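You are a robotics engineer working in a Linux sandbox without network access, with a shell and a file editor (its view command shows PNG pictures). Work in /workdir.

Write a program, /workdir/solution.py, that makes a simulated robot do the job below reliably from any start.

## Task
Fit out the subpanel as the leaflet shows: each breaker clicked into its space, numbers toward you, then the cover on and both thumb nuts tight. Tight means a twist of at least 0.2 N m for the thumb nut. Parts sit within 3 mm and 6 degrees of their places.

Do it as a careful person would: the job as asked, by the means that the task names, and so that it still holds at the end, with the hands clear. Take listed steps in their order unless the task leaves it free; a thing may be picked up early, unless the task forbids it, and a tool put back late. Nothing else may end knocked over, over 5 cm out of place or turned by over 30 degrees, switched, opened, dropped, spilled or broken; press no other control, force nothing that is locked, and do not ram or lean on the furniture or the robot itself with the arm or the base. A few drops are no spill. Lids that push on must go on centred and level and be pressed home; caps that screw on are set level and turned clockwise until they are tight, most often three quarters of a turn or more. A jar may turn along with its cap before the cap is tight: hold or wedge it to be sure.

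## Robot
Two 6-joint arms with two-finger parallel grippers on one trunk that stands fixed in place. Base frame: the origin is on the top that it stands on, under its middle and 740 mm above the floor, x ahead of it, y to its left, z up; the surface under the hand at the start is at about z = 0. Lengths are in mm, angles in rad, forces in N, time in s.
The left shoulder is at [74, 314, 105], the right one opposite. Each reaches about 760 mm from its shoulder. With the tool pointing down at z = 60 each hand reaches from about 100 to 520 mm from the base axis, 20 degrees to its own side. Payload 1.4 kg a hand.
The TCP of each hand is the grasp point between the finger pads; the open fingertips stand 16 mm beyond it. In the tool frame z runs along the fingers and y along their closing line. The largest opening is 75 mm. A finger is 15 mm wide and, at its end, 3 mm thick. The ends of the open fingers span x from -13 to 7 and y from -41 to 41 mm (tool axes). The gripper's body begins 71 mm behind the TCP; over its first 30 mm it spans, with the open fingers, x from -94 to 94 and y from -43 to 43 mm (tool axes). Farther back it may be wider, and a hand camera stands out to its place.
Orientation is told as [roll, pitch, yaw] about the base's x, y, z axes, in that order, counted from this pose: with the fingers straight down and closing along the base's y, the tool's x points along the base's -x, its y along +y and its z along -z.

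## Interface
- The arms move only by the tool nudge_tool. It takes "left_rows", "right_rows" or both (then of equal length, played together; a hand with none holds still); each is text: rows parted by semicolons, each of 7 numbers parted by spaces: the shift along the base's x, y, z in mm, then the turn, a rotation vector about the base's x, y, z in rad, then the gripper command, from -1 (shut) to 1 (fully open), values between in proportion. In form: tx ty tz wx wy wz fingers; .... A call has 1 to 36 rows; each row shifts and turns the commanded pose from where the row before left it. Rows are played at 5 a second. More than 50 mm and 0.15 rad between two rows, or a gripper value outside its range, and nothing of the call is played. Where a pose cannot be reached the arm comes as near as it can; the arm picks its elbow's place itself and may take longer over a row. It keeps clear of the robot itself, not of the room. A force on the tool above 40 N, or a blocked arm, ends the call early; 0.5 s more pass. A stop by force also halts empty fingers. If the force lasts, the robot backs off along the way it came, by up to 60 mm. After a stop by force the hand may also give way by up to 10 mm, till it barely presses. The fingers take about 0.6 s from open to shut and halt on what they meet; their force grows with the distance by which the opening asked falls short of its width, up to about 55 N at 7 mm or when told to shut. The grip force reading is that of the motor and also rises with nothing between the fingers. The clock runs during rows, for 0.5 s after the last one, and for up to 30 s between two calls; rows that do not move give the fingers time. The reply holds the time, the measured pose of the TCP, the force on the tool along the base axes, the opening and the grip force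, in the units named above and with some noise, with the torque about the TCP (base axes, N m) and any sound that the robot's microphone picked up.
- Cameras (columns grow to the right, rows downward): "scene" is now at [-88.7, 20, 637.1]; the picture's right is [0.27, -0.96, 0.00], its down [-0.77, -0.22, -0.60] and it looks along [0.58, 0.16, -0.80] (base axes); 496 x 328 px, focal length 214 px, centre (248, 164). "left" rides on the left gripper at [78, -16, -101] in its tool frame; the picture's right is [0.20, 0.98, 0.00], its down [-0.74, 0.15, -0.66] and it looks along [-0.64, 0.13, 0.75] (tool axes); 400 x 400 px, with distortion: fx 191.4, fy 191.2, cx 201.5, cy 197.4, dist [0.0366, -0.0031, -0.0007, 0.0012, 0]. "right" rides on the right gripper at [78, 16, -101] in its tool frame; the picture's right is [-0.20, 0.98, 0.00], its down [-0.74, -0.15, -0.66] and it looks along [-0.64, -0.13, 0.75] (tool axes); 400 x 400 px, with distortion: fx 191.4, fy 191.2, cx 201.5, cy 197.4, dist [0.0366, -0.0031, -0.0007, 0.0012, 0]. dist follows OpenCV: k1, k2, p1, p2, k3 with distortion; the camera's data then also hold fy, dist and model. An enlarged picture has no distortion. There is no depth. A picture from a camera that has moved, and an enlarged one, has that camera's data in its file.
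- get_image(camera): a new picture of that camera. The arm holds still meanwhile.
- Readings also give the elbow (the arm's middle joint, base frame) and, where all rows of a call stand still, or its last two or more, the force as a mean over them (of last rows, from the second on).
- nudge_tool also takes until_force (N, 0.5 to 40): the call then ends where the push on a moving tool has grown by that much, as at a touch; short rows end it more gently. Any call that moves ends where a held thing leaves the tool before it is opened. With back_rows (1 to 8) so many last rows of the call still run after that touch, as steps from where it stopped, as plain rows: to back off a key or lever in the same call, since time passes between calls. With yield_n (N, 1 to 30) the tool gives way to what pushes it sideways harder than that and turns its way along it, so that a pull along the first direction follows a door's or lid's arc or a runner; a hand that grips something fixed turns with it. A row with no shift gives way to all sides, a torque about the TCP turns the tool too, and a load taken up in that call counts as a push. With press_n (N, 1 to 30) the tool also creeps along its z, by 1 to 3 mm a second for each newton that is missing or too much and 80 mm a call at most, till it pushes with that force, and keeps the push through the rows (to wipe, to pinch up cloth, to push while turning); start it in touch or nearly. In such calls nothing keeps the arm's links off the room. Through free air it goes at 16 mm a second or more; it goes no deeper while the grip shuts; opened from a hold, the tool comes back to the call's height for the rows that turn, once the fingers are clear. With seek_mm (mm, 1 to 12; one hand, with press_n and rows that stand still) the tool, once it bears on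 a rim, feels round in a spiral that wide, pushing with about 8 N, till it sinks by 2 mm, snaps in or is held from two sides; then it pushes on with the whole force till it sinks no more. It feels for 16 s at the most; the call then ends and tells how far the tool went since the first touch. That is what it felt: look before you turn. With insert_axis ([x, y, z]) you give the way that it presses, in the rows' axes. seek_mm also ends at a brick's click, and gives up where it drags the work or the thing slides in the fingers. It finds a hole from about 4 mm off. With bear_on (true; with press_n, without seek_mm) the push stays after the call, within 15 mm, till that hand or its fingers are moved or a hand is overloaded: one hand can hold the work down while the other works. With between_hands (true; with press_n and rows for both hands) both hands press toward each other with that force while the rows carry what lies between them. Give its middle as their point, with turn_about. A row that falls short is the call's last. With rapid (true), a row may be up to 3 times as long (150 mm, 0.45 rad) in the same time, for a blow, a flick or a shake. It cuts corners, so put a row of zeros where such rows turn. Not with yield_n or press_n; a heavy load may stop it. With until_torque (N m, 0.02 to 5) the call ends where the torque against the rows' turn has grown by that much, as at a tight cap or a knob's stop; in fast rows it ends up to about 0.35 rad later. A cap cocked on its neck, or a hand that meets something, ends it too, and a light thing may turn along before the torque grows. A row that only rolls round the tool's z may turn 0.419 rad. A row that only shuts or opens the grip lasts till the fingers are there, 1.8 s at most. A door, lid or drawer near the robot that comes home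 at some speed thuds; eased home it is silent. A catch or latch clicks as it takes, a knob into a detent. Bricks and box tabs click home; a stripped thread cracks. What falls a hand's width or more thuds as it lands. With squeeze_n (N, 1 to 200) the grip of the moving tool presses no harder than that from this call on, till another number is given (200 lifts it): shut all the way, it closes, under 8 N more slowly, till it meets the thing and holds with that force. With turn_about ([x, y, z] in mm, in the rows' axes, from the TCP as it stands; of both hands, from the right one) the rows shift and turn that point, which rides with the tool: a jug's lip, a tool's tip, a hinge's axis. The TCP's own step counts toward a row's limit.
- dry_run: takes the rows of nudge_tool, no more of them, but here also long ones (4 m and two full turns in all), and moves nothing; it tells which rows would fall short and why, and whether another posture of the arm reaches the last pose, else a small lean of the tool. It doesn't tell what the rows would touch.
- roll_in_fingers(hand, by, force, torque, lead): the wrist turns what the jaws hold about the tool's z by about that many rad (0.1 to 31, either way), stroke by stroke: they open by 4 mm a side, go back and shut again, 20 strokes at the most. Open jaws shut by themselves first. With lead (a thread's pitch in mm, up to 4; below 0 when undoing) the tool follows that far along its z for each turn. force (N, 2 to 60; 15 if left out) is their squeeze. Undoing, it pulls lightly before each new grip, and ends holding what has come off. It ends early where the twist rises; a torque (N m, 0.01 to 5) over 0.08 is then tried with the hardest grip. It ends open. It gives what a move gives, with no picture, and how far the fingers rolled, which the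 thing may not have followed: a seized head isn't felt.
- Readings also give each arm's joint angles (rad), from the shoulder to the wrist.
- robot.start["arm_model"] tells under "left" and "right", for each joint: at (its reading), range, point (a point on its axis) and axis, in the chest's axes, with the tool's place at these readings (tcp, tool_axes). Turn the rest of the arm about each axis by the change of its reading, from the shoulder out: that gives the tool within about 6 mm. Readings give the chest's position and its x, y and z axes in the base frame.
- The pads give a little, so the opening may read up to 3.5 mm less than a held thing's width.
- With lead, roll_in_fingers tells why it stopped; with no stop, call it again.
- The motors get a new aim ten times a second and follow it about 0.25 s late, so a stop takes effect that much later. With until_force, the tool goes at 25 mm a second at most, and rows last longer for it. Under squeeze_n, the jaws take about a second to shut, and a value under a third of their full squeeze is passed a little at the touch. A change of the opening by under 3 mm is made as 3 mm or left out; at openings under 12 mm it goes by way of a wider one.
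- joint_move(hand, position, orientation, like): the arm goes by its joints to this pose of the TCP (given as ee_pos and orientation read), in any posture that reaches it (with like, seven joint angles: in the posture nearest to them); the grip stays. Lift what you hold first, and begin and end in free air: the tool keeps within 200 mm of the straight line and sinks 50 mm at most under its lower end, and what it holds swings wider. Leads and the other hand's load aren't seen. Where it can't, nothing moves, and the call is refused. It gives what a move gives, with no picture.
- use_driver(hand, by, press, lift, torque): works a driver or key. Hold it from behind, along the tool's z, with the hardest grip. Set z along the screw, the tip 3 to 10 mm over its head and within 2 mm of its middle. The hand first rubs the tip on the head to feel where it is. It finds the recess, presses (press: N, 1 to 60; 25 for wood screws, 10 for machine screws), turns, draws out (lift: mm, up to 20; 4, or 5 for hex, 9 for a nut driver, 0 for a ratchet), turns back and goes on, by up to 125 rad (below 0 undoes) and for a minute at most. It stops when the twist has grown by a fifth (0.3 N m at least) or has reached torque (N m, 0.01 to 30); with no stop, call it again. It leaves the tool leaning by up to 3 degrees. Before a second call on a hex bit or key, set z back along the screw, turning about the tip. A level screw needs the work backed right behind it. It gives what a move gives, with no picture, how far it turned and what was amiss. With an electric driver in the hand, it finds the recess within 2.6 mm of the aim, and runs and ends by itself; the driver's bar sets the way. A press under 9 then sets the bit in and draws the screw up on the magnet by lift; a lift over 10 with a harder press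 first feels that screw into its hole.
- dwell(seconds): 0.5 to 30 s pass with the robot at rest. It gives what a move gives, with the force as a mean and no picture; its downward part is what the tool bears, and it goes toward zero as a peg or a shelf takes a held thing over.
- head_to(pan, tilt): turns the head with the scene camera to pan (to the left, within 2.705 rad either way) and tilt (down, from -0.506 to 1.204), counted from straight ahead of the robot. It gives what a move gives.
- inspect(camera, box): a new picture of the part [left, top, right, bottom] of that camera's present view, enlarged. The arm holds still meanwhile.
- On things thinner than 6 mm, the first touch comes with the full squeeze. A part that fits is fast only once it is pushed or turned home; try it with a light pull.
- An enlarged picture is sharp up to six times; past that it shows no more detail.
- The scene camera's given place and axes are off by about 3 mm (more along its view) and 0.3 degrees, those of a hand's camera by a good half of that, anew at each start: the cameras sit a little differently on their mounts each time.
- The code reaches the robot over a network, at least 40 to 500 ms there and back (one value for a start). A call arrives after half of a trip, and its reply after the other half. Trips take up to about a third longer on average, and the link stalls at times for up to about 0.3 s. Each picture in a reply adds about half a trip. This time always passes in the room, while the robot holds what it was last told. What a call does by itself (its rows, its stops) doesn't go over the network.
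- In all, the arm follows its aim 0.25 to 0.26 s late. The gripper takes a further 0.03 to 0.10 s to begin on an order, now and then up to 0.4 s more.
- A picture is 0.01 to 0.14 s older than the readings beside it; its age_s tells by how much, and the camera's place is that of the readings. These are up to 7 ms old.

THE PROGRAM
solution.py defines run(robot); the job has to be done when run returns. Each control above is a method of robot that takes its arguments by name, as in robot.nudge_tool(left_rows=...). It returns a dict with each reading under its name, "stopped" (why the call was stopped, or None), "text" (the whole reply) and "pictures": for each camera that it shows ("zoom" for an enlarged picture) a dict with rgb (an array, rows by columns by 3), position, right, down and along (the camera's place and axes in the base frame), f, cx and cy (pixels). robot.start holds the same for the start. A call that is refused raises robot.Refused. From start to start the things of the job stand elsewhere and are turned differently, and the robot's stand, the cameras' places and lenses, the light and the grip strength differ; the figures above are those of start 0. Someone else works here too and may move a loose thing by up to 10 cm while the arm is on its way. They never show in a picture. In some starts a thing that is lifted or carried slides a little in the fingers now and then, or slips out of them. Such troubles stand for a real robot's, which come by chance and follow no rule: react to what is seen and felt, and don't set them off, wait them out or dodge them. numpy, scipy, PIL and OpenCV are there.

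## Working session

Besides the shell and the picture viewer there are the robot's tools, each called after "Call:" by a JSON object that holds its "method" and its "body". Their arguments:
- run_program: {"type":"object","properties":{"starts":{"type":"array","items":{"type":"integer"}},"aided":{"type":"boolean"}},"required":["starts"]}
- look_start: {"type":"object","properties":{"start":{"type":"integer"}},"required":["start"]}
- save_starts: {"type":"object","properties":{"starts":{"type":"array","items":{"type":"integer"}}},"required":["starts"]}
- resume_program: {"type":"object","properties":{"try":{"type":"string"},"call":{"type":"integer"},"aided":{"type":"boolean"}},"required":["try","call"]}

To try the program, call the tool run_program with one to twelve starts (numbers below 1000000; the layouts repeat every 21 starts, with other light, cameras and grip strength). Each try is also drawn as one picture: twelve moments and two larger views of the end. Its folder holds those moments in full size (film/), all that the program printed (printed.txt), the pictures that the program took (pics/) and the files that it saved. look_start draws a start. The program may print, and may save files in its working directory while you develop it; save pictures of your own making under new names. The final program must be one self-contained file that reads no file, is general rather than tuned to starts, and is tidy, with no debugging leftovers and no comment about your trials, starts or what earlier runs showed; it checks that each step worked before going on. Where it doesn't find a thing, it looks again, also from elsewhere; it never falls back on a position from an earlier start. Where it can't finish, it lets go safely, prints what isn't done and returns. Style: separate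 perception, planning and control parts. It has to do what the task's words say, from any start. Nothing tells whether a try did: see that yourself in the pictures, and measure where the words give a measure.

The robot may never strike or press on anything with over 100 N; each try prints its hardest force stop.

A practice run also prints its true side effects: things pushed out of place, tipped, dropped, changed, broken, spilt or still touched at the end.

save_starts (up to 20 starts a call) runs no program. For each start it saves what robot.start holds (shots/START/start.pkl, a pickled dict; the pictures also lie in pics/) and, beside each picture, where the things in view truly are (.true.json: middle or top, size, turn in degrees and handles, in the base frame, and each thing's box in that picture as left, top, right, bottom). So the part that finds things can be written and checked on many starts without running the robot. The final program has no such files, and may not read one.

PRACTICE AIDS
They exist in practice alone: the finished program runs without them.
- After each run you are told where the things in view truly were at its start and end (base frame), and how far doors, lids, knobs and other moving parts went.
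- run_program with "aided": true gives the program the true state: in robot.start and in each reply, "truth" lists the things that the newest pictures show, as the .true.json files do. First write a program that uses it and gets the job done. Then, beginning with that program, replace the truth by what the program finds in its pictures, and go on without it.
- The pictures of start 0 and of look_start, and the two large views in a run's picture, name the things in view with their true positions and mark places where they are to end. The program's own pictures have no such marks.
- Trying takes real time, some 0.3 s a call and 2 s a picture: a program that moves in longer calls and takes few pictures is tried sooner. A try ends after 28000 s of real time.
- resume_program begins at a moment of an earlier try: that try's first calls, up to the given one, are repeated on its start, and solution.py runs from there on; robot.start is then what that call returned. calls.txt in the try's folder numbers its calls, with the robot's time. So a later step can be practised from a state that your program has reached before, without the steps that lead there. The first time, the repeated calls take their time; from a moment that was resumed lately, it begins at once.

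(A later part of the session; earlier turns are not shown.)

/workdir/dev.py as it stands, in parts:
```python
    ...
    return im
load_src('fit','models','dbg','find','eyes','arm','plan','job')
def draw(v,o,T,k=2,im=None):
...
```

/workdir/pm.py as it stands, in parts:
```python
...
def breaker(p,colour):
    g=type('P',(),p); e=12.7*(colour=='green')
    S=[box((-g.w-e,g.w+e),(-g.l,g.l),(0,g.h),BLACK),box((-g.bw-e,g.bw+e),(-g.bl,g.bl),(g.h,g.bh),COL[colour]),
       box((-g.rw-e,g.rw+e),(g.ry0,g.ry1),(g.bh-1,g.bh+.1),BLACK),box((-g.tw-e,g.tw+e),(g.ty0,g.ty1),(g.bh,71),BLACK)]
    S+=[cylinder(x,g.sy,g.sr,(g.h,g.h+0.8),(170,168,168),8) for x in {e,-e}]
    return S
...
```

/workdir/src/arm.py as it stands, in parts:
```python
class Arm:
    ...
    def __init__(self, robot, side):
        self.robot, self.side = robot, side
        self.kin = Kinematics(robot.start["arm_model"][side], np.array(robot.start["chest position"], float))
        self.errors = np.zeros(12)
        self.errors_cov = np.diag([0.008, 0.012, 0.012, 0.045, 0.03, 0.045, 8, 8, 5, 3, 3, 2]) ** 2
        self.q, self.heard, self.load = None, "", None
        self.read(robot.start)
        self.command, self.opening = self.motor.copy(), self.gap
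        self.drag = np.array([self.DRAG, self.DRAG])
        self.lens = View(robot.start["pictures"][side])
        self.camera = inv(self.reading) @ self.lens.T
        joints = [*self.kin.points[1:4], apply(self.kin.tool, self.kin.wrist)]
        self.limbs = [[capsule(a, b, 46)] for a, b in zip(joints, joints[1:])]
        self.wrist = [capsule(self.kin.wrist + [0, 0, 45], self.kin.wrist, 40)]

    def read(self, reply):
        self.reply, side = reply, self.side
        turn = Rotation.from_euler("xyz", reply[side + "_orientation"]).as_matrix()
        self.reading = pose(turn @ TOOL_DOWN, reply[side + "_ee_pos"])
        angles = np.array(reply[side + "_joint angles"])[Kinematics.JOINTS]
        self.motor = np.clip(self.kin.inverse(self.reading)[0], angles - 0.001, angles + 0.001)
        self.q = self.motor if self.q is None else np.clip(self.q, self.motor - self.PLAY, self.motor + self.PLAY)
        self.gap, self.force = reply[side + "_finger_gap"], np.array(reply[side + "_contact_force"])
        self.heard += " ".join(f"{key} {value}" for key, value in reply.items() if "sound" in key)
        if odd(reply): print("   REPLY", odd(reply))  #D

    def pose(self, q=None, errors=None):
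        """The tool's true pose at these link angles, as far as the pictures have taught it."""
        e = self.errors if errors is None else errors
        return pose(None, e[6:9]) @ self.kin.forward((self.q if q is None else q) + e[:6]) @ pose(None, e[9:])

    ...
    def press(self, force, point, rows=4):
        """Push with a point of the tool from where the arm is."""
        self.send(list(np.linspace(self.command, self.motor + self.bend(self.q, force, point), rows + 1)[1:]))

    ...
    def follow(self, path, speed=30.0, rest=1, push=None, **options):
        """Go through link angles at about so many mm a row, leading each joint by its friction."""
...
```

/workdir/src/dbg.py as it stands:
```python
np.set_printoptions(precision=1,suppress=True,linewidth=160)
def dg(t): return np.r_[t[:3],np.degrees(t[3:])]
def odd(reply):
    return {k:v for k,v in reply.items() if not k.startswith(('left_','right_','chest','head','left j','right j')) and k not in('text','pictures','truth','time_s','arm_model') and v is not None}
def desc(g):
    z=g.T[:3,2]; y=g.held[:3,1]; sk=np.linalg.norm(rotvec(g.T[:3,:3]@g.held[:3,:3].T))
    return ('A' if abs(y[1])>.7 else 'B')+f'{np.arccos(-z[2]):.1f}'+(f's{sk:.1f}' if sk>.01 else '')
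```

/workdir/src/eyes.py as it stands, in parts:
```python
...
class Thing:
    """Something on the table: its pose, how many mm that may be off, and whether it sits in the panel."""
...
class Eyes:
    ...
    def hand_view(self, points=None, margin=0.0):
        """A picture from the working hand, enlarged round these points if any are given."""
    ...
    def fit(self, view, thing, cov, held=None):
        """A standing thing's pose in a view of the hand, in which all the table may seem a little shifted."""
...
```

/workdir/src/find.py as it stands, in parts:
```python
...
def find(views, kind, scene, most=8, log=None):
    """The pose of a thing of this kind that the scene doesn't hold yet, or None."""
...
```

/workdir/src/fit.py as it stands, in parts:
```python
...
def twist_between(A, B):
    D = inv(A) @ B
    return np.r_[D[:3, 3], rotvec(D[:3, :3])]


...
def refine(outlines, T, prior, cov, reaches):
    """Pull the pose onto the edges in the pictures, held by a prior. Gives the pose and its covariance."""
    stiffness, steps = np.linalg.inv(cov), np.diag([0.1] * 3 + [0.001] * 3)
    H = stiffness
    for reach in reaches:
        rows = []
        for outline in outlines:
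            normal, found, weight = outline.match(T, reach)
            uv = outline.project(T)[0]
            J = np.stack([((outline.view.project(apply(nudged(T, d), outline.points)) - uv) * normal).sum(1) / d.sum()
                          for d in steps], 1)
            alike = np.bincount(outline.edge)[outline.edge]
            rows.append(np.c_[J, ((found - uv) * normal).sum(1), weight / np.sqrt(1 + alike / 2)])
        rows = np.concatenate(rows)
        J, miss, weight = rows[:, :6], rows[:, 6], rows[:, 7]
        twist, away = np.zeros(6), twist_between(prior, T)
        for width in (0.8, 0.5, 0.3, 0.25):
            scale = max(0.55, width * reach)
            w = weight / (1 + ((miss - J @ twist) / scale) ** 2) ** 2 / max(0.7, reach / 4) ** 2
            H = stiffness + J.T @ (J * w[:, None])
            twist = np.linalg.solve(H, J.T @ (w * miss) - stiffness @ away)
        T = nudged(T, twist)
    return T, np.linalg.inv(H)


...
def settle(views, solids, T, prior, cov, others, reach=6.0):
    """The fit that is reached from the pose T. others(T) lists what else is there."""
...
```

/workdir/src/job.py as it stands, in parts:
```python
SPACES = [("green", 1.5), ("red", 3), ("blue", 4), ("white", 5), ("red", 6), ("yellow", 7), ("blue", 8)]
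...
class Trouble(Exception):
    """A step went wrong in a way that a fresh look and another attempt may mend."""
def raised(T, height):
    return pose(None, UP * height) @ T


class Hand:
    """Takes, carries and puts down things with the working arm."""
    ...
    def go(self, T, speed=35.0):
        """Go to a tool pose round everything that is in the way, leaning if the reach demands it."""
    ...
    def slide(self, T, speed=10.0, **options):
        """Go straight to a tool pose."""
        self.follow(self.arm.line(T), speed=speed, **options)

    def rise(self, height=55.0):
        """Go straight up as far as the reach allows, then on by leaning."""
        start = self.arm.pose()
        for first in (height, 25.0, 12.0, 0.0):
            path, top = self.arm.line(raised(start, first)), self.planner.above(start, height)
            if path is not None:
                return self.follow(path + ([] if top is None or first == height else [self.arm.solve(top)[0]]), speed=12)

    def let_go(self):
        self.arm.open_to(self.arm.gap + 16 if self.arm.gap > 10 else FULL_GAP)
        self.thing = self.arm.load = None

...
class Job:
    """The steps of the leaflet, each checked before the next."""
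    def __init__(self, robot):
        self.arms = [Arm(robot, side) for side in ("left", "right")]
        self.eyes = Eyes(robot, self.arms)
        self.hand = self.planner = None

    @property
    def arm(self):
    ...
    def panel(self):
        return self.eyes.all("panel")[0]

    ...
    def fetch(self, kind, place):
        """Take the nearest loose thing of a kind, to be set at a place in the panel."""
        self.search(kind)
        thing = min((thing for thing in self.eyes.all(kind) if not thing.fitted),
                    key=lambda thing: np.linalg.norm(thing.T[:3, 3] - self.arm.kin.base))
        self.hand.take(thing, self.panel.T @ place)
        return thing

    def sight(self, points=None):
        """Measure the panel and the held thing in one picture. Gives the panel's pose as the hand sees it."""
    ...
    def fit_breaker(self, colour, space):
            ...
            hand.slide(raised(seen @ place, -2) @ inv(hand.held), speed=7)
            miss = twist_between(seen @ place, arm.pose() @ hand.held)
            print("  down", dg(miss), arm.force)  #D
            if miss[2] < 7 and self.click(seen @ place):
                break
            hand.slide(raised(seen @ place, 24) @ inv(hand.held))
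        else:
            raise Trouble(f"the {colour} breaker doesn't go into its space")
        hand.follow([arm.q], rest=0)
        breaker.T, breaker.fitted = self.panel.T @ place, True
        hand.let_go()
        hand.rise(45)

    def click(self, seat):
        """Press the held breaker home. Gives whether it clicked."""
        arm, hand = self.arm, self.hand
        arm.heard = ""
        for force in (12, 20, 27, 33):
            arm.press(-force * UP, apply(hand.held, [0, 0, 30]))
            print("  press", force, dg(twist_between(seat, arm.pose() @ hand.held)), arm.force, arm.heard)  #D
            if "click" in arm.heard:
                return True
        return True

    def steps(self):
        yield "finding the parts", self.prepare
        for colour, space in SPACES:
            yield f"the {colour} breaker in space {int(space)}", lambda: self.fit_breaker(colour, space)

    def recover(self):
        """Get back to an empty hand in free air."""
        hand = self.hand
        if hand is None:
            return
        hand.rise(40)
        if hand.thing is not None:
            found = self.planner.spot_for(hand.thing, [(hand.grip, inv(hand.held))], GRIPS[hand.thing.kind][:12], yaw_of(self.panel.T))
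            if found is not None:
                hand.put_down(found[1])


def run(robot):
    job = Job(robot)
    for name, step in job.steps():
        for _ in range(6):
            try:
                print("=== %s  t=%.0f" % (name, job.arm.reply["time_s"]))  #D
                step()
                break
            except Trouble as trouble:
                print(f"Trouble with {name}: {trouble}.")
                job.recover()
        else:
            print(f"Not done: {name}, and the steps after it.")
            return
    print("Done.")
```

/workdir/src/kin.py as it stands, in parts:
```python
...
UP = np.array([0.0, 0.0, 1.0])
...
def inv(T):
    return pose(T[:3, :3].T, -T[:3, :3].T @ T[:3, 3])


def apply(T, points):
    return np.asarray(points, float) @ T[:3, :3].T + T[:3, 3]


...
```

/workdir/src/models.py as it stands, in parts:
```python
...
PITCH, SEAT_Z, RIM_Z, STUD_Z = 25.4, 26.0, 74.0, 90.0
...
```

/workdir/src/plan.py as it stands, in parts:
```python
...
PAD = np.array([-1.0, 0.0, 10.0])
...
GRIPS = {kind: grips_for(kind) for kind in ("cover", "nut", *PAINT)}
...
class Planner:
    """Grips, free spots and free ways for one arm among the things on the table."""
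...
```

```bash
cd /workdir && python3 - <<'E'
import re
p='src/arm.py'; s=open(p).read()
s=s.replace('''        self.q, self.heard, self.load = None, "", None
''','''        self.q, self.heard, self.load = None, [], None
''')
s=s.replace('''        self.heard += " ".join(f"{key} {value}" for key, value in reply.items() if "sound" in key)
''','''        self.torque = np.array(reply[side + "_torque"])
        self.heard += re.findall("snap|click|pop", str(reply.get("heard")))
''')
s="import re\n\n\n"+s
open(p,'w').write(s)

p='src/job.py'; s=open(p).read()
a=s.index("    def click(self, seat):"); b=s.index("    def recover(self):")
s=s[:a]+'''    def click(self, seat):
        """Press the held breaker home and ease off. Gives whether it clicked and stayed in."""
        arm, hand = self.arm, self.hand
        arm.heard = []
        for force in (14, 19, 24, 29, 34):
            arm.press(-force * UP, apply(hand.held, [0, 0, 30]), 3)
            print("  press", force, dg(twist_between(seat, arm.pose() @ hand.held)), arm.force, arm.heard)  #D
            if arm.latched():
                break
        arm.load = None
        arm.press(-2 * UP, apply(hand.held, [0, 0, 30]), 3)
        return arm.latched()

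    def fit_cover(self):
        hand, arm = self.hand, self.arm
        place = pose(None, (0, 0, RIM_Z))
        cover = self.fetch("cover", place)
        mark(self, "cover_in_hand")  #D
        self.place_cover()

    def place_cover(self):
        hand, arm = self.hand, self.arm
        place = pose(None, (0, 0, RIM_Z))
        cover = hand.thing
        hand.go(raised(self.panel.T @ place, 45) @ inv(hand.held), speed=20)
        for attempt in range(5):
            seen = self.sight()
            for _ in range(3):
                arm.settle(raised(seen @ place, 26) @ inv(hand.held), hand.held[:3, 3], tolerance=0.6, tries=5)
                seen = self.sight()
                miss = twist_between(raised(seen @ place, 26), arm.pose() @ hand.held)
                print("  aligned", dg(miss))  #D
                if np.abs(miss[:2]).max() < 0.6:
                    break
            mark(self, "cover_aligned")  #D
            hand.slide(raised(seen @ place, -2) @ inv(hand.held), speed=5)
            miss = twist_between(seen @ place, arm.pose() @ hand.held)
            print("  down", dg(miss), arm.force)  #D
            self.eyes.hand_view()  #D
            if miss[2] < 5:
                break
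            hand.slide(raised(seen @ place, 28) @ inv(hand.held))
        else:
            raise Trouble("the cover doesn't go over its studs")
        arm.load = None
        arm.press(-2 * UP, PAD)
        cover.T, cover.fitted = self.panel.T @ place, True
        hand.let_go()
        hand.rise(45)
        self.sight()

    def steps(self):
        yield "finding the parts", self.prepare
        for colour, space in SPACES:
            yield f"the {colour} breaker in space {int(space)}", lambda: self.fit_breaker(colour, space)
        yield "the cover", self.fit_cover

'''+s[b:]
a=s.index("def run(robot):")
s=s[:a].rstrip()+'''

    def carry_out(self):
        for name, step in islice(self.steps(), self.done, None):
            for _ in range(6):
                try:
                    print("=== %s  t=%.0f" % (name, self.arm.reply["time_s"]))  #D
                    step()
                    break
                except Trouble as trouble:
                    print(f"Trouble with {name}: {trouble}.")
                    self.recover()
            else:
                print(f"Not done: {name}, and the steps after it.")
                return
            self.done += 1
            mark(self, "step%d" % self.done)  #D
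        print("Done.")


def run(robot):
    Job(robot).carry_out()
'''
s=s.replace('''        self.hand = self.planner = None

''','''        self.hand, self.planner, self.done = None, None, 0

''')
s=s.replace('''        hand.follow([arm.q], rest=0)
        breaker.T, breaker.fitted''','''        breaker.T, breaker.fitted''')
open(p,'w').write(s)

p='src/arm.py'; s=open(p).read()
s=s.replace('''    def pose(self, q=None, errors=None):''','''    def latched(self):
        """Whether the last sound was that of a catch taking hold."""
        return bool(self.heard) and self.heard[-1] != "pop"

    def pose(self, q=None, errors=None):''')
open(p,'w').write(s)
E
cat > src/harness.py <<'E'


# ---- development harness ----
import pickle, base64, zlib, traceback
RESUME = None
EXPERIMENT = None
class Counted:
    def __init__(self, robot, start, n):
        self._r, self.start, self.n, self.Refused = robot, start, n, robot.Refused
    def __getattr__(self, name):
        f = getattr(self._r, name)
        def call(**kw):
            reply = f(**kw)
            self.n += 1
            self.t = reply.get("time_s")
            return reply
        return call
ARM_KEYS = "errors errors_cov q command opening drag load".split()
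def mark(job, name):
    r = job.eyes.robot
    if not isinstance(r, Counted): return
    h = job.hand
    st = dict(n=r.n, start={k: v for k, v in r.start.items() if k != 'pictures'}, done=job.done, side=job.arm.side, table=job.planner.table,
              things=[dict(t.__dict__) for t in job.eyes.things],
              arms={a.side: {k: getattr(a, k) for k in ARM_KEYS} for a in job.arms},
              hand=None if h.thing is None else (job.eyes.things.index(h.thing), GRIPS[h.thing.kind].index(h.grip), h.held))
    st['start']['pictures'] = {k: dict(v, rgb=np.zeros(v['rgb'].shape, np.uint8)) for k, v in r.start['pictures'].items()}
    open(f"state_{name}_{r.n}.pkl", "wb").write(zlib.compress(pickle.dumps(st)))
def restore(robot, st):
    job = Job(Counted(robot, st['start'], st['n']))
    job.arms.sort(key=lambda a: a.side != st['side'])
    for d in st['things']:
        t = Thing(d['kind'], d['T'], d['doubt']); t.__dict__.update(d); job.eyes.things.append(t)
    for a in job.arms:
        a.__dict__.update(st['arms'][a.side]); a.read(robot.start)
    job.planner = Planner(*job.arms, job.eyes.things); job.planner.table = st['table']
    job.hand = Hand(job.arm, job.eyes, job.planner); job.done = st['done']
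    if st['hand']:
        i, g, held = st['hand']; h = job.hand
        h.thing, h.held = job.eyes.things[i], held; h.grip = GRIPS[h.thing.kind][g]
    return job
def run(robot):
    job = Job(Counted(robot, robot.start, 0)) if RESUME is None else restore(robot, pickle.loads(zlib.decompress(base64.b64decode(RESUME))))
    try:
        job.carry_out() if EXPERIMENT is None else EXPERIMENT(job)
    except Exception:
        print(traceback.format_exc())
E
cat > build.sh <<'E'
#!/bin/bash
# ./build.sh [state.pkl] [exp.py]
cd /workdir; cat src/kin.py src/dbg.py src/cam.py src/fit.py src/models.py src/find.py src/eyes.py src/plan.py src/arm.py src/job.py src/harness.py > solution.py
for f in "$@"; do case $f in *.pkl) echo "RESUME = '$(base64 -w0 $f)'" >> solution.py;; *) cat $f >> solution.py;; esac; done
python3 -c "import solution"
E
./build.sh; sed -i "s/load_src('fit','models','dbg','find','eyes','arm','plan','job')/load_src('fit','models','dbg','find','eyes','arm','plan','job','harness')/" dev.py
```

```text
(no output)
```

Call:
{"method": "run_program", "body": {"starts": [0,2,10,14]}}

```text
start 0: the program ran to its end; ended at 534 s after 353 calls; force stops 0; side effects: none; picture: runs/014_start0/film.png
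truly, at the start (base frame, mm): kitchen subpanel middle [411.0, 128.0, 45.0], turned -140.0 degrees; panel cover middle [769.0, 305.0, 11.0], turned -136.0 degrees; green double breaker middle [140.0, -14.0, 36.0], turned -157.0 degrees; red breaker middle [570.0, 318.0, 36.0], turned -173.0 degrees; blue breaker middle [118.0, -198.0, 36.0], turned -153.0 degrees; white breaker middle [466.0, 418.0, 36.0], turned -154.0 degrees; red breaker middle [243.0, 4.0, 36.0], turned -139.0 degrees; yellow breaker middle [668.0, 547.0, 36.0], turned -106.0 degrees; blue breaker middle [568.0, 510.0, 36.0], turned -159.0 degrees; thumb nut middle [274.0, -66.0, 8.0], turned -143.0 degrees; thumb nut middle [167.0, -100.0, 8.0], turned -165.0 degrees; subpanel leaflet middle [551.0, -157.0, 133.0], turned -123.0 degrees
truly, at the end (base frame, mm): kitchen subpanel middle [414.0, 127.0, 45.0], turned -141.0 degrees; panel cover middle [413.0, 127.0, 85.0], turned -141.0 degrees; green double breaker middle [473.0, 176.0, 62.0], turned -141.0 degrees; red breaker middle [385.0, 103.0, 62.0], turned -141.0 degrees; blue breaker middle [424.0, 135.0, 62.0], turned -141.0 degrees; white breaker middle [404.0, 119.0, 62.0], turned -140.0 degrees; red breaker middle [444.0, 152.0, 62.0], turned -140.0 degrees; yellow breaker middle [365.0, 87.0, 62.0], turned -140.0 degrees; blue breaker middle [345.0, 71.0, 62.0], turned -141.0 degrees; thumb nut middle [274.0, -66.0, 8.0], turned -143.0 degrees; thumb nut middle [167.0, -100.0, 8.0], turned -165.0 degrees; subpanel leaflet middle [551.0, -157.0, 133.0], turned -123.0 degrees
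.2  0.1] [-0.8  0.   2. ]
lifted 43.4 [-4.9 -3.  -4. ] lag [  4.1  17.2 -34.8  20.4  -7.1  -4. ]
in hand 0.72 350 [ 0.5 -0.8  0.  -0.1  0.2  0. ]
panel 0.72 468 [-0.5  0.3 -0.1  0.2 -0.3 -0.2]
in hand 0.75 115 [ 0.2  0.2  0.   0.3 -0.1  0.1]
panel 0.74 885 [ 0.4  0.7 -0.1  0.2 -0.2 -0.6]
in hand 0.62 198 [-0.3 -0.1 -0.2 -0.1  0.2 -0.1]
panel 0.74 817 [-0.8  0.2 -0.4 -0.  -0.1 -0.4]
in hand 0.63 178 [ 0.1  0.   0.   0.  -0.1  0. ]
  aligned [ 1.2  0.9  0.4 -0.1 -0.   0. ]
panel 0.75 831 [ 0.8 -0.1 -0.6  0.  -0.3 -0.5]
in hand 0.64 174 [-0.  -0.  -0.1  0.  -0.1 -0. ]
  aligned [-1.4  0.6 -0.4 -0.2  0.4  0. ]
  down [-0.3  0.7  0.8  0.4  0.1 -0.2] [ 5.6 -3.4  2.3]
   REPLY {'heard': 'snap'}
  press 14 [-2.2  0.3 -1.8  0.1  0.5 -0.3] [-1.3  1.5 12.7] ['snap']
=== the cover  t=467
look cover 0.83 638 True [ 2.   0.3 -0.9  0.2  0.1  0.3]
   turned 0.79
drag [  0.  -63.    3.5] [-181.9  105.     0. ] 0.8
   REPLY {'stopped': 'stopped in row 4 (left hand): the arm was blocked (hand on something outside); the commanded pose is now the measured one', 'stops so far': 1, 'stopped in row 4 (left hand)': 'the arm was blocked (hand on something outside); the commanded pose is now the measured one'}
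   REPLY {'stops so far': 1}
   REPLY {'stops so far': 1}
   REPLY {'stops so far': 1}
  dragged 217.95421067400096 [4.3 0.  8.7]
   REPLY {'stops so far': 1}
   REPLY {'stops so far': 1}
look cover 0.83 373 True [ 16.7 -10.5  -1.4  -0.2  -0.  -19.4]
   turned 0.57
move cover A0.4 None
   REPLY {'stops so far': 1}
   REPLY {'stops so far': 1}
look cover 0.65 510 True [-0.  -0.  -1.8 -0.5  0.2  0.3]
   turned 0.34
move cover A0.4 None
   REPLY {'stops so far': 1}
   REPLY {'stops so far': 1}
   REPLY {'stops so far': 1}
   REPLY {'stops so far': 1}
grasp cover [-1.  -0.3  0.2 -0.1  0.2  0.1] [-3.8 -0.4  1.9]
   REPLY {'stops so far': 1}
   REPLY {'stops so far': 1}
lifted 52.9 [ 0.7  0.1 -1.5] lag [ 2.4 27.6 -7.9 34.9  8.  -6.1]
in hand 0.63 501 [ 0.9 -0.7 -0.1  0.   0.1 -0.3]
   REPLY {'stops so far': 1}
panel 0.54 514 [-1.3  1.8 -0.   0.3  0.2 -0.1]
in hand 0.82 448 [-0.  -0.   0.   0.  -0.1  0.1]
   REPLY {'stops so far': 1}
panel 0.5 565 [-1.   2.4 -0.5  0.6  0.4 -0.3]
in hand 0.85 475 [-0.  0.  0. -0.  0.  0.]
  aligned [-0.2 -0.   0.1 -0.5 -0.   0.4]
   REPLY {'stops so far': 1}
  down [-0.1  0.2  2.9  0.3  0.3  0.2] [ 6.3 -3.3  1.4]
   REPLY {'stops so far': 1}
   REPLY {'stops so far': 1}
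   REPLY {'stops so far': 1}
panel 0.76 754 [-0.3  1.4  0.5  0.1  0.  -0.3]
Done.

start 2: the program ran to its end; ended at 744 s after 470 calls; force stops 0; side effects: none; picture: runs/014_start2/film.png
truly, at the start (base frame, mm): kitchen subpanel middle [396.0, 241.0, 45.0], turned -125.0 degrees; panel cover middle [741.0, 375.0, 11.0], turned -133.0 degrees; green double breaker middle [56.0, 95.0, 36.0], turned -107.0 degrees; red breaker middle [518.0, 424.0, 36.0], turned -150.0 degrees; blue breaker middle [137.0, -6.0, 36.0], turned -145.0 degrees; white breaker middle [537.0, 530.0, 36.0], turned -158.0 degrees; red breaker middle [151.0, 150.0, 36.0], turned -103.0 degrees; yellow breaker middle [612.0, 630.0, 36.0], turned -102.0 degrees; blue breaker middle [680.0, 541.0, 36.0], turned -141.0 degrees; thumb nut middle [373.0, -25.0, 8.0], turned -117.0 degrees; thumb nut middle [243.0, 83.0, 8.0], turned -131.0 degrees; subpanel leaflet middle [573.0, -45.0, 133.0], turned -142.0 degrees
truly, at the end (base frame, mm): kitchen subpanel middle [396.0, 241.0, 45.0], turned -125.0 degrees; panel cover middle [327.0, 525.0, 11.0], turned -154.0 degrees; green double breaker middle [440.0, 303.0, 62.0], turned -125.0 degrees; red breaker middle [375.0, 210.0, 63.0], turned -126.0 degrees; blue breaker middle [403.0, 251.0, 62.0], turned -125.0 degrees; white breaker middle [389.0, 230.0, 62.0], turned -125.0 degrees; red breaker middle [418.0, 272.0, 62.0], turned -124.0 degrees; yellow breaker middle [360.0, 189.0, 62.0], turned -126.0 degrees; blue breaker middle [345.0, 168.0, 63.0], turned -125.0 degrees; thumb nut middle [373.0, -25.0, 8.0], turned -117.0 degrees; thumb nut middle [243.0, 83.0, 8.0], turned -131.0 degrees; subpanel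 leaflet middle [573.0, -45.0, 133.0], turned -142.0 degrees
-1.1  0.7 -0.3  0.2  0.1]
panel 0.39 541 [-1.3 -0.2 -0.5 -0.2  0.3 -0. ]
Trouble with the cover: the panel isn't where it was.
in hand 0.61 499 [ 0. -0. -0. -0.  0.  0.]
=== the cover  t=570
move cover A0.1 None
look cover 0.63 516 True [-1.5 -1.1  0.9 -0.5  0.5  0.1]
   turned 0.37
move cover A0.1 None
grasp cover [ 1.5  0.8 -0.4  0.3 -0.  -0.1] [2.8 3.5 1.5]
lifted 52.8 [-0.2  0.1 -4.9] lag [  8.2 -13.8 -23.2  15.3   6.2  12.2]
in hand 0.63 486 [ 1.1 -1.   0.6  0.  -0.   0.3]
panel 0.34 539 [-2.1 -0.3 -1.4  0.2  0.4 -0.3]
Trouble with the cover: the panel isn't where it was.
in hand 0.6 486 [ 0. -0. -0.  0. -0. -0.]
=== the cover  t=603
move cover A0.1 None
look cover 0.69 508 True [ 0.  -2.2  0.8 -0.4  0.3  0.2]
   turned 0.46
move cover A0.1 None
grasp cover [ 0.9  1.  -0.3 -0.1  0.1 -0.2] [3.2 2.9 0.9]
lifted 52.8 [-0.2 -0.7 -4.5] lag [  3.5 -19.4 -19.    9.9   8.7  10.1]
in hand 0.62 487 [ 0.2 -1.   0.8 -0.1  0.1  0.1]
panel 0.32 548 [-1.7  0.2 -0.7  0.2  0.5 -0.1]
Trouble with the cover: the panel isn't where it was.
in hand 0.61 486 [-0. -0. -0.  0.  0.  0.]
=== the cover  t=639
move cover A0.1 None
look cover 0.66 511 True [ 0.4 -0.3  0.8 -0.1  0.4  0.1]
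   turned 0.41
move cover A0.1 None
grasp cover [ 2.   1.3 -0.4  0.2 -0.1 -0.1] [3.1 1.  1.5]
lifted 52.8 [ 0.8 -1.1 -4.5] lag [ -3.4 -13.8 -27.2  19.6 -11.7  10.9]
in hand 0.63 492 [-0.7 -1.1  0.6 -0.2  0.1  0.1]
panel 0.33 511 [-1.9 -0.2 -0.4  0.1  0.5 -0.1]
Trouble with the cover: the panel isn't where it was.
in hand 0.6 492 [ 0. -0. -0. -0. -0.  0.]
=== the cover  t=674
move cover A0.1 None
look cover 0.71 508 True [ 0.6 -2.4  1.  -0.5  0.3  0.2]
   turned 0.47
move cover A0.1 None
grasp cover [ 1.1  1.3  0.  -0.2  0.   0.1] [3.2 2.9 0.7]
lifted 52.8 [-0.4 -0.7 -4.3] lag [  1.5 -16.2 -23.6  15.6   8.1   5.8]
in hand 0.61 490 [ 0.  -1.   0.4 -0.1  0.  -0. ]
panel 0.34 532 [-1.7  0.1 -0.6  0.2  0.5 -0.1]
Trouble with the cover: the panel isn't where it was.
in hand 0.61 490 [-0. -0. -0. -0.  0.  0.]
=== the cover  t=708
move cover A0.1 None
look cover 0.68 508 True [ 0.5 -2.3  1.1 -0.3  0.4  0.2]
   turned 0.45
move cover A0.1 None
grasp cover [-0.2  0.3  0.2  0.2  0.2 -0.1] [-4.  -3.4  0. ]
lifted 52.8 [-0.6 -0.6 -4. ] lag [ -1.6 -15.9 -24.6  13.4  -8.5   9.9]
in hand 0.62 488 [-0.4 -1.1 -0.1 -0.1  0.   0.1]
panel 0.34 523 [-2.4 -0.2 -1.1  0.2  0.4 -0. ]
Trouble with the cover: the panel isn't where it was.
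in hand 0.6 488 [ 0. -0. -0.  0. -0.  0.]
Not done: the cover, and the steps after it.

start 10: the program ran to its end; ended at 1387 s after 1117 calls; force stops 0; side effects: none; picture: runs/014_start10/film.png
truly, at the start (base frame, mm): kitchen subpanel middle [319.0, 245.0, 45.0], turned -140.0 degrees; panel cover middle [688.0, 349.0, 11.0], turned -146.0 degrees; green double breaker middle [19.0, 127.0, 36.0], turned -120.0 degrees; red breaker middle [468.0, 393.0, 36.0], turned -110.0 degrees; blue breaker middle [92.0, -62.0, 36.0], turned -140.0 degrees; white breaker middle [406.0, 511.0, 36.0], turned -136.0 degrees; red breaker middle [147.0, 79.0, 36.0], turned -154.0 degrees; yellow breaker middle [544.0, 669.0, 36.0], turned -94.0 degrees; blue breaker middle [607.0, 531.0, 36.0], turned -171.0 degrees; thumb nut middle [212.0, 16.0, 8.0], turned -114.0 degrees; thumb nut middle [179.0, -48.0, 8.0], turned -134.0 degrees; subpanel leaflet middle [454.0, 8.0, 133.0], turned -137.0 degrees
truly, at the end (base frame, mm): kitchen subpanel middle [319.0, 245.0, 45.0], turned -140.0 degrees; panel cover middle [688.0, 349.0, 11.0], turned -146.0 degrees; green double breaker middle [378.0, 294.0, 62.0], turned -141.0 degrees; red breaker middle [290.0, 221.0, 63.0], turned -141.0 degrees; blue breaker middle [329.0, 253.0, 63.0], turned -140.0 degrees; white breaker middle [310.0, 237.0, 62.0], turned -140.0 degrees; red breaker middle [349.0, 269.0, 62.0], turned -140.0 degrees; yellow breaker middle [496.0, 640.0, 12.0], turned 129.0 degrees; blue breaker middle [607.0, 531.0, 36.0], turned -171.0 degrees; thumb nut middle [212.0, 16.0, 8.0], turned -114.0 degrees; thumb nut middle [179.0, -48.0, 8.0], turned -134.0 degrees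; subpanel leaflet middle [454.0, 8.0, 133.0], turned -137.0 degrees
. -0. -0.  0.]
panel 0.71 652 [-0.2  0.6  0.5  0.2 -0.1  0. ]
in hand 0.69 181 [ 0.1  0.   0.1  0.  -0.  -0. ]
  aligned [ 0.1 -0.6  0.7 -0.   0.1 -0.2]
  down [-0.7  0.2  3.5  0.2  0.3 -0. ] [ 2.9 -1.7  8.4]
  press 14 [-0.7 -0.8  2.4 -0.1  0.3 -0.1] [-1.9 -0.1  8. ] []
  press 19 [-0.6 -0.7  1.6 -0.2  0.3 -0.1] [-4.3  1.6 14.6] []
  press 24 [-0.3 -0.7  1.4 -0.2  0.3 -0.3] [-1.4 -1.1 19.5] []
  press 29 [ 0.3 -1.1 -1.1 -0.7  0.1 -0.3] [-0.7 -1.  21.8] []
  press 34 [ 1.5 -3.4 -6.3 -1.6 -0.2 -0.3] [-0.8  0.2 24.2] []
   REPLY {'heard': 'pop'}
panel 0.65 688 [-0.4  0.3  1.   0.3 -0.1  0.2]
in hand 0.67 188 [-0.1  0.  -0.1  0.1  0.  -0.1]
panel 0.66 664 [-0.3  0.7  0.4  0.3 -0.1  0.3]
in hand 0.7 181 [-0.1 -0.  -0.1 -0.1  0.   0.1]
  aligned [ 0.3 -0.5  0.5 -0.1  0.3  0.1]
  down [-0.5 -0.4  0.1 -0.1  0.2 -0.1] [ 0.4 -1.   5.3]
  press 14 [-0.1 -0.9 -0.8 -0.4  0.3 -0.3] [-2.7  1.5  9.2] []
  press 19 [ 0.1 -1.  -1.4 -0.6  0.3 -0.4] [-1.4  1.3 13.9] []
  press 24 [ 0.  -1.2 -2.2 -0.9  0.5 -0.5] [-2.4  0.4 18.7] []
   REPLY {'heard': 'snap'}
  press 29 [ 0.4 -1.9 -4.8 -1.4  0.3 -0.4] [-1.7  2.3 21.9] ['snap']
=== the yellow breaker in space 7  t=822
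move yellow A0.9 [360. 534.]
look yellow 0.82 347 True [-1.6  5.8  9.4  1.   1.1 -0.3]
   turned 0.66
move yellow A1.0 [360. 534.]
look yellow 0.76 361 True [-0.9 -3.   4.2  0.1  0.5  0.9]
   turned 0.65
move yellow A1.0 [360. 534.]
grasp yellow [ 0.2 -0.9 -0.3 -0.3 -0.1 -0.2] [8.8 3.6 2.3]
lifted 43.4 [-10.1  -4.4  -4.1] lag [ -7.   23.1  -7.2  -0.5  -8.9 -12.1]
in hand 0.92 174 [ 3.2  0.3 -0.4 -0.2  0.1 -0. ]
   REPLY {'stopped': 'stopped in row 10 (left hand): the held thing left the tool; the commanded pose is now the measured one', 'stopped in row 10 (left hand)': 'the held thing left the tool; the commanded pose is now the measured one'}
Trouble with the yellow breaker in space 7: it slipped out of the fingers.
=== the yellow breaker in space 7  t=849
Trouble with the yellow breaker in space 7: no yellow is in sight.
=== the yellow breaker in space 7  t=959
Trouble with the yellow breaker in space 7: no yellow is in sight.
=== the yellow breaker in space 7  t=1065
Trouble with the yellow breaker in space 7: no yellow is in sight.
=== the yellow breaker in space 7  t=1172
Trouble with the yellow breaker in space 7: no yellow is in sight.
=== the yellow breaker in space 7  t=1279
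Trouble with the yellow breaker in space 7: no yellow is in sight.
Not done: the yellow breaker in space 7, and the steps after it.

start 14: the program ran to its end; ended at 54 s after 37 calls; force stops 0; side effects: none; picture: runs/014_start14/film.png
truly, at the start (base frame, mm): kitchen subpanel middle [345.0, -168.0, 45.0], turned -97.0 degrees; panel cover middle [482.0, 184.0, 11.0], turned -80.0 degrees; green double breaker middle [253.0, -450.0, 36.0], turned -115.0 degrees; red breaker middle [163.0, -3.0, 36.0], turned -95.0 degrees; blue breaker middle [249.0, -590.0, 36.0], turned -115.0 degrees; white breaker middle [247.0, 148.0, 36.0], turned -55.0 degrees; red breaker middle [255.0, -376.0, 36.0], turned -102.0 degrees; yellow breaker middle [170.0, 287.0, 36.0], turned -56.0 degrees; blue breaker middle [232.0, 225.0, 36.0], turned -88.0 degrees; thumb nut middle [503.0, -296.0, 8.0], turned -112.0 degrees; thumb nut middle [358.0, -408.0, 8.0], turned -79.0 degrees; subpanel leaflet middle [658.0, -355.0, 133.0], turned -98.0 degrees
truly, at the end (base frame, mm): kitchen subpanel middle [345.0, -168.0, 45.0], turned -97.0 degrees; panel cover middle [482.0, 184.0, 11.0], turned -80.0 degrees; green double breaker middle [253.0, -450.0, 36.0], turned -115.0 degrees; red breaker middle [163.0, -3.0, 36.0], turned -95.0 degrees; blue breaker middle [249.0, -590.0, 36.0], turned -115.0 degrees; white breaker middle [247.0, 148.0, 36.0], turned -55.0 degrees; red breaker middle [255.0, -376.0, 36.0], turned -102.0 degrees; yellow breaker middle [170.0, 287.0, 36.0], turned -56.0 degrees; blue breaker middle [232.0, 225.0, 36.0], turned -88.0 degrees; thumb nut middle [358.0, -408.0, 8.0], turned -79.0 degrees
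=== finding the parts  t=0
found leaflet [ 515. -180.] -9
found panel [ 345. -173.] -97
found cover [484. 183.] -80
found red [ 256. -376.] -102
found red [165.  -4.] -95
found blue [ 249. -593.] -116
found blue [231. 219.] -88
found yellow [170. 281.] -56
found nut [ 359. -407.] 3
found nut [ 505. -296.] -2
panel 0.88 108 [-1.5  5.3  1.7  0.9  1.1  3.2]
panel 0.42 321 [ 2.8  0.9 -0.5  0.2  0.  -0.1]
=== the green breaker in space 1  t=21
found green [ 253. -449.] -115
Trouble with the green breaker in space 1: the green is out of reach.
=== the green breaker in space 1  t=40
Trouble with the green breaker in space 1: the green is out of reach.
=== the green breaker in space 1  t=42
Trouble with the green breaker in space 1: the green is out of reach.
=== the green breaker in space 1  t=45
Trouble with the green breaker in space 1: the green is out of reach.
=== the green breaker in space 1  t=48
Trouble with the green breaker in space 1: the green is out of reach.
=== the green breaker in space 1  t=51
Trouble with the green breaker in space 1: the green is out of reach.
Not done: the green breaker in space 1, and the steps after it.
```

```bash
cd /workdir
ls runs/014_start0 | head -30; ls runs/014_start0/pics | tail -8; ls runs/014_start2/pics | tail -4; grep -v "^in hand\|^panel\|turned\|^look\|^move\|^lifted\|^found" runs/014_start10/printed.txt | cut -c1-130 | head -120
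```

```text
calls.txt
film
film.png
pics
printed.txt
solution.py
state_cover_aligned_347.pkl
state_cover_in_hand_343.pkl
state_step1_17.pkl
state_step2_49.pkl
state_step3_95.pkl
state_step4_143.pkl
state_step5_170.pkl
state_step6_199.pkl
state_step7_268.pkl
state_step8_316.pkl
state_step9_353.pkl
388_left.json
388_left.png
390_left.json
390_left.png
392_left.json
392_left.png
396_left.json
396_left.png
511_left.json
511_left.png
514_left.json
514_left.png
=== finding the parts  t=0
=== the green breaker in space 1  t=16
grasp green [-1.4 -4.1 -1.3 -1.1  0.3  0. ] [-0.1  3.4  9.4]
grasp green [-2.6 -1.  -2.4 -0.2  0.8 -0. ] [ 2.5  1.4 11.6]
  aligned [-0.6  1.  -1.6  0.2  0.1 -0.3]
  aligned [ 0.5 -0.4 -0.3 -0.3 -0.1 -0. ]
  down [-0.9  0.6 -1.7  0.1  0.2  0.1] [1.3 1.1 1.7]
  press 14 [-2.5 -0.4 -3.  -0.3  0.5  0.1] [ 1.1  0.2 11.2] []
  press 19 [-2.7 -0.3 -3.6 -0.2  0.6  0.1] [ 1.1  0.4 15.5] []
  press 24 [-2.5 -0.8 -4.7 -0.4  0.5  0.1] [-0.7  0.2 20.4] []
   REPLY {'heard': 'snap'}
  press 29 [-1.6 -1.9 -7.2 -0.6  0.3  0. ] [ 0.6  0.6 26.1] ['snap']
=== the red breaker in space 3  t=101
grasp red [ 1.6 -3.2 -2.  -0.7 -0.6  0. ] [0.4 1.3 8.6]
  aligned [-0.6  0.1 -1.3  0.   0.   0.2]
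  down [-0.7  0.8  1.1  0.2  0.2  0.2] [1.6 0.8 6.7]
  press 14 [-0.9 -0.1 -0.2 -0.1  0.2  0.3] [-0.8 -0.1 10.2] []
  press 19 [-1.3 -1.  -1.2 -0.3  0.4  0.7] [-0.1 -1.2 15.7] []
  press 24 [-2.4 -2.2 -3.2 -0.6  0.7  1.5] [-0.8 -3.8 20.8] []
  press 29 [-0.6 -3.7 -5.9 -1.1  0.3  1.7] [-0.4 -1.6 24.9] []
  press 34 [-0.  -3.9 -8.3 -1.4  0.   2. ] [ 0.4 -1.1 30.1] []
  aligned [-0.4  0.1 -0.2 -0.4  0.1  0.5]
  down [-1.7 -0.2  1.   0.2  0.6 -0.1] [ 4.4 -1.   2. ]
  press 14 [-2.1 -1.3 -0.6 -0.1  0.7 -0.1] [-1.  -1.2  9.3] []
  press 19 [-1.9 -1.2 -1.7 -0.2  0.6 -0. ] [-1.6  1.  15.7] []
  press 24 [-2.  -1.4 -2.4 -0.2  0.7 -0. ] [-1.4 -0.4 21. ] []
  press 29 [-0.3 -3.  -5.3 -0.7  0.2 -0. ] [-1.8  0.2 24.8] []
  press 34 [ 0.2 -3.5 -7.9 -1.  -0.   0.1] [-2.8  0.1 29.4] []
  aligned [ 1.2 -0.4 -1.4 -0.3 -0.1  0.2]
  aligned [-0.7 -0.2  1.1 -0.   0.4 -0. ]
  down [-1.2  0.6  2.   0.1  0.4 -0. ] [ 2.6 -0.6  7.2]
  press 14 [-1.1 -0.3  0.6 -0.4  0.4 -0. ] [-0.1 -1.1 10.3] []
  press 19 [-1.1 -1.6 -0.8 -0.8  0.6  0.2] [-0.4 -1.5 16.4] []
  press 24 [-1.5 -2.2 -1.7 -1.2  0.8  0.3] [ 0.3 -1.3 23.7] []
  press 29 [ 0.2 -3.3 -4.7 -1.7  0.5  0.4] [-0.9 -1.2 25.2] []
  press 34 [ 0.9 -3.6 -7.2 -2.   0.2  0.4] [-1.8 -1.7 30.9] []
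  aligned [ 0.3 -0.1  1.3 -0.2 -0.2  0.1]
  down [-0.3  0.5  2.  -0.  -0.1  0.2] [1.9 0.  6.8]
  press 14 [-0.7  0.4  1.  -0.1 -0.   0.1] [-2.3 -0.3 10.3] []
  press 19 [-0.4  0.  -0.1 -0.2 -0.1  0. ] [-0.9 -0.2 15.9] []
  press 24 [-0.4  0.4 -0.8 -0.1  0.  -0.2] [-1.1 -0.4 22.2] []
  press 29 [ 1.4 -0.9 -3.8 -0.6 -0.4 -0.2] [-1.9  0.5 24.4] []
  press 34 [ 1.8 -1.6 -6.3 -0.8 -0.6 -0.3] [-4.8  0.5 28.3] []
  aligned [-0.1 -0.1 -0.9 -0.3 -0.4 -0.2]
  down [-1.1  1.3  1.5  0.2  0.2  0.1] [5.8 0.2 2.6]
  press 14 [-1.1  0.3 -1.6 -0.3  0.5  0.4] [-1.3 -0.1 10.6] []
  press 19 [-1.4 -0.4 -2.9 -0.7  0.6  0.8] [-0.8 -1.  15.3] []
  press 24 [-1.2 -0.4 -3.8 -0.8  0.6  1. ] [-1.1  0.1 21.3] []
  press 29 [ 0.1 -1.6 -6.  -1.2  0.3  1. ] [-0.8 -0.6 25. ] []
  press 34 [ 0.6 -2.4 -8.8 -1.6 -0.   1.1] [-0.5 -0.6 30.9] []
Trouble with the red breaker in space 3: the red breaker doesn't go into its space.
=== the red breaker in space 3  t=234
grasp red [-2.5 -2.8 -1.2 -0.2  0.3  0.2] [-2.3 -3.5 -0.9]
  aligned [ 0.9  0.5 -1.7 -0.2  0.1 -0. ]
  aligned [ 0.2  0.5 -0.1  0.2  0.3  0. ]
  down [0.1 0.3 6.8 0.3 0.2 0.2] [ 1.4  0.6 10.6]
  press 14 [ 0.4 -0.4  6.2  0.1  0.2  0.2] [-1.3  0.9 11.6] []
  press 19 [ 0.7 -0.3  5.4  0.   0.2  0.1] [-1.8  1.3 15.2] []
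  press 24 [ 0.6 -0.3  4.9 -0.   0.3 -0. ] [-0.4  0.2 22.3] []
  press 29 [ 2.7 -1.9  1.7 -0.4 -0.1 -0.2] [-1.5  0.4 26.2] []
  press 34 [ 2.7 -2.2 -1.3 -0.6 -0.2 -0.3] [-0.9  0.3 29.8] []
  aligned [-0.6  0.2  0.8  0.1  0.4  0.4]
  down [ 0.  -0.1  6.9  0.2  0.3 -0.1] [ 2.3 -0.9 11.4]
  press 14 [-0.2 -0.3  6.   0.2  0.3 -0. ] [-0.1  0.5 11.5] []
  press 19 [ 0.3  0.1  5.7  0.1  0.4 -0.2] [-0.4  0.  16. ] []
  press 24 [ 0.7 -0.2  4.8 -0.1  0.2 -0.2] [-2.2  0.  19.8] []
  press 29 [ 0.8 -2.3  1.4 -1.   0.4  0.5] [-1.4 -2.1 24.8] []
  press 34 [ 2.2 -4.4 -4.1 -2.3  0.4  1.4] [-1.7 -2.3 27.3] []
  aligned [-0.2  0.1 -0.7 -0.4  0.3 -0.2]
  down [-0.8  0.9  7.6  0.3  0.3  0.2] [ 3.1 -1.5 11.2]
  aligned [ 0.4 -1.3 -0.8 -0.1 -0.1  0.1]
  aligned [-1.   0.6 -0.2  0.5  0.4 -0. ]
  down [ 1.3 -1.7 13.   0.3  0.3 -0. ] [ 1.1  0.9 14. ]
  aligned [ 2.6  1.2  0.9  0.5  0.  -0.4]
  aligned [-0.2 -0.2  0.8 -0.6  0.2 -0.2]
  down [-1.7  1.4  8.   0.4  0.6  0.3] [ 3.4 -1.2 11.8]
Trouble with the red breaker in space 3: the red breaker doesn't go into its space.
=== the red breaker in space 3  t=360
grasp red [-0.4 -0.5 -1.7 -0.5  0.4 -0.1] [0.1 0.3 2. ]
  aligned [ 0.6 -0.1 -0.5 -0.2 -0.3 -0. ]
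  down [-1.2  1.1  4.7  0.1  0.1 -0.1] [ 3.6 -0.8  9.5]
  press 14 [-0.9  0.3  3.6 -0.2  0.1 -0.1] [-1.2 -0.1 11.5] []
  press 19 [-1.4 -0.4  2.4 -0.6  0.3  0.1] [-0.1 -1.6 14.6] []
  press 24 [-1.  -1.4  0.3 -1.1  0.4  0.5] [-3.5 -0.5 20.2] []
  press 29 [ 1.2 -2.3 -1.9 -1.5  0.2  0.4] [ 0.5  0.2 25.9] []
  press 34 [ 1.7 -2.9 -4.8 -1.9 -0.2  0.4] [-0.3  0.  29.2] []
  aligned [-0.1 -0.6 -0.8 -0.6 -0.1 -0.1]
  down [-0.6 -0.   3.3  0.   0.2  0.3] [ 4.  -0.5  3.1]
  press 14 [-0.5 -0.6  1.  -0.4  0.3  0.5] [-1.7 -1.9  9.1] []
  press 19 [-0.3 -1.5 -0.6 -0.9  0.5  1. ] [-1.8 -1.2 16.3] []
  press 24 [-0.  -1.4 -2.1 -1.4  0.6  1.5] [-1.  -1.7 19.6] []
  press 29 [ 1.1 -1.6 -5.1 -1.7  0.3  1.5] [-2.8  1.5 24. ] []
  press 34 [ 2.3 -2.7 -7.6 -2.1 -0.1  1.6] [-3.2  0.4 28.9] []
  aligned [ 0.1 -0.6 -0.7 -0.3  0.  -0.3]
  down [-0.7 -0.   3.3  0.   0.2 -0.2] [ 1.8 -1.   7. ]
  press 14 [ 0.1 -0.7  1.5 -0.4  0.2  0. ] [-1.4 -0.4  9.7] []
  press 19 [-0.3 -0.7  0.3 -0.8  0.4  0.5] [ 0.3 -0.8 14.6] []
  press 24 [ 0.6 -1.  -1.5 -1.2  0.4  0.7] [-1.5 -1.  21.2] []
  press 29 [ 2.4 -2.4 -4.3 -1.7 -0.   0.7] [-1.8 -0.3 24.5] []
  press 34 [ 3.  -2.7 -6.4 -2.  -0.2  0.7] [ 0.3 -0.1 30.5] []
  aligned [ 0.5 -0.2  0.6 -0.   0.1 -0. ]
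  down [-0.6  0.6  3.6  0.2  0.2  0. ] [ 0.8 -0.5  6.6]
  press 14 [ 0.   0.3  2.3 -0.1  0.2 -0. ] [0.  0.1 7.7] []
  press 19 [ 0.  -0.4  0.4 -0.5  0.4  0.5] [-0.1 -1.5 14.5] []
  press 24 [-0.  -0.9 -0.9 -0.9  0.6  1. ] [-2.9 -0.6 20.6] []
  press 29 [ 1.9 -2.3 -4.  -1.5  0.3  1.1] [-1.  -0.2 25.7] []
  press 34 [ 2.7 -2.4 -6.3 -1.8  0.   1.3] [ 0.5  0.1 31.2] []
  aligned [ 0.4 -0.9  1.  -0.2 -0.   0. ]
  aligned [-0.2 -0.7 -0.4 -0.3 -0.   0. ]
  down [-0.5  0.   4.1 -0.   0.1  0.2] [ 1.5 -1.5  7.7]
  press 14 [-0.5 -0.2  3.2 -0.3  0.3 -0.1] [-2.1  0.8  9.8] []
  press 19 [-0.1 -0.7  2.3 -0.5  0.2 -0.2] [-2.2  0.7 14.6] []
  press 24 [ 0.1 -0.6  1.5 -0.6  0.2 -0.2] [-2.7  0.4 19.6] []
  press 29 [ 1.6 -2.  -1.3 -0.9 -0.2 -0.2] [-3.1  1.2 24.6] []
  press 34 [ 1.7 -3.4 -4.9 -1.8  0.   0.4] [-0.5 -0.7 29.3] []
Trouble with the red breaker in space 3: the red breaker doesn't go into its space.
=== the red breaker in space 3  t=487
grasp red [ 0.7  0.8 -0.8  0.1  0.2 -0.1] [-1.2 -1.9  1.1]
  aligned [-0.3  0.8 -0.2  0.   0.1 -0. ]
  down [-0.6  0.4  1.2  0.1  0.1 -0.3] [ 1.3 -0.9  4.9]
```

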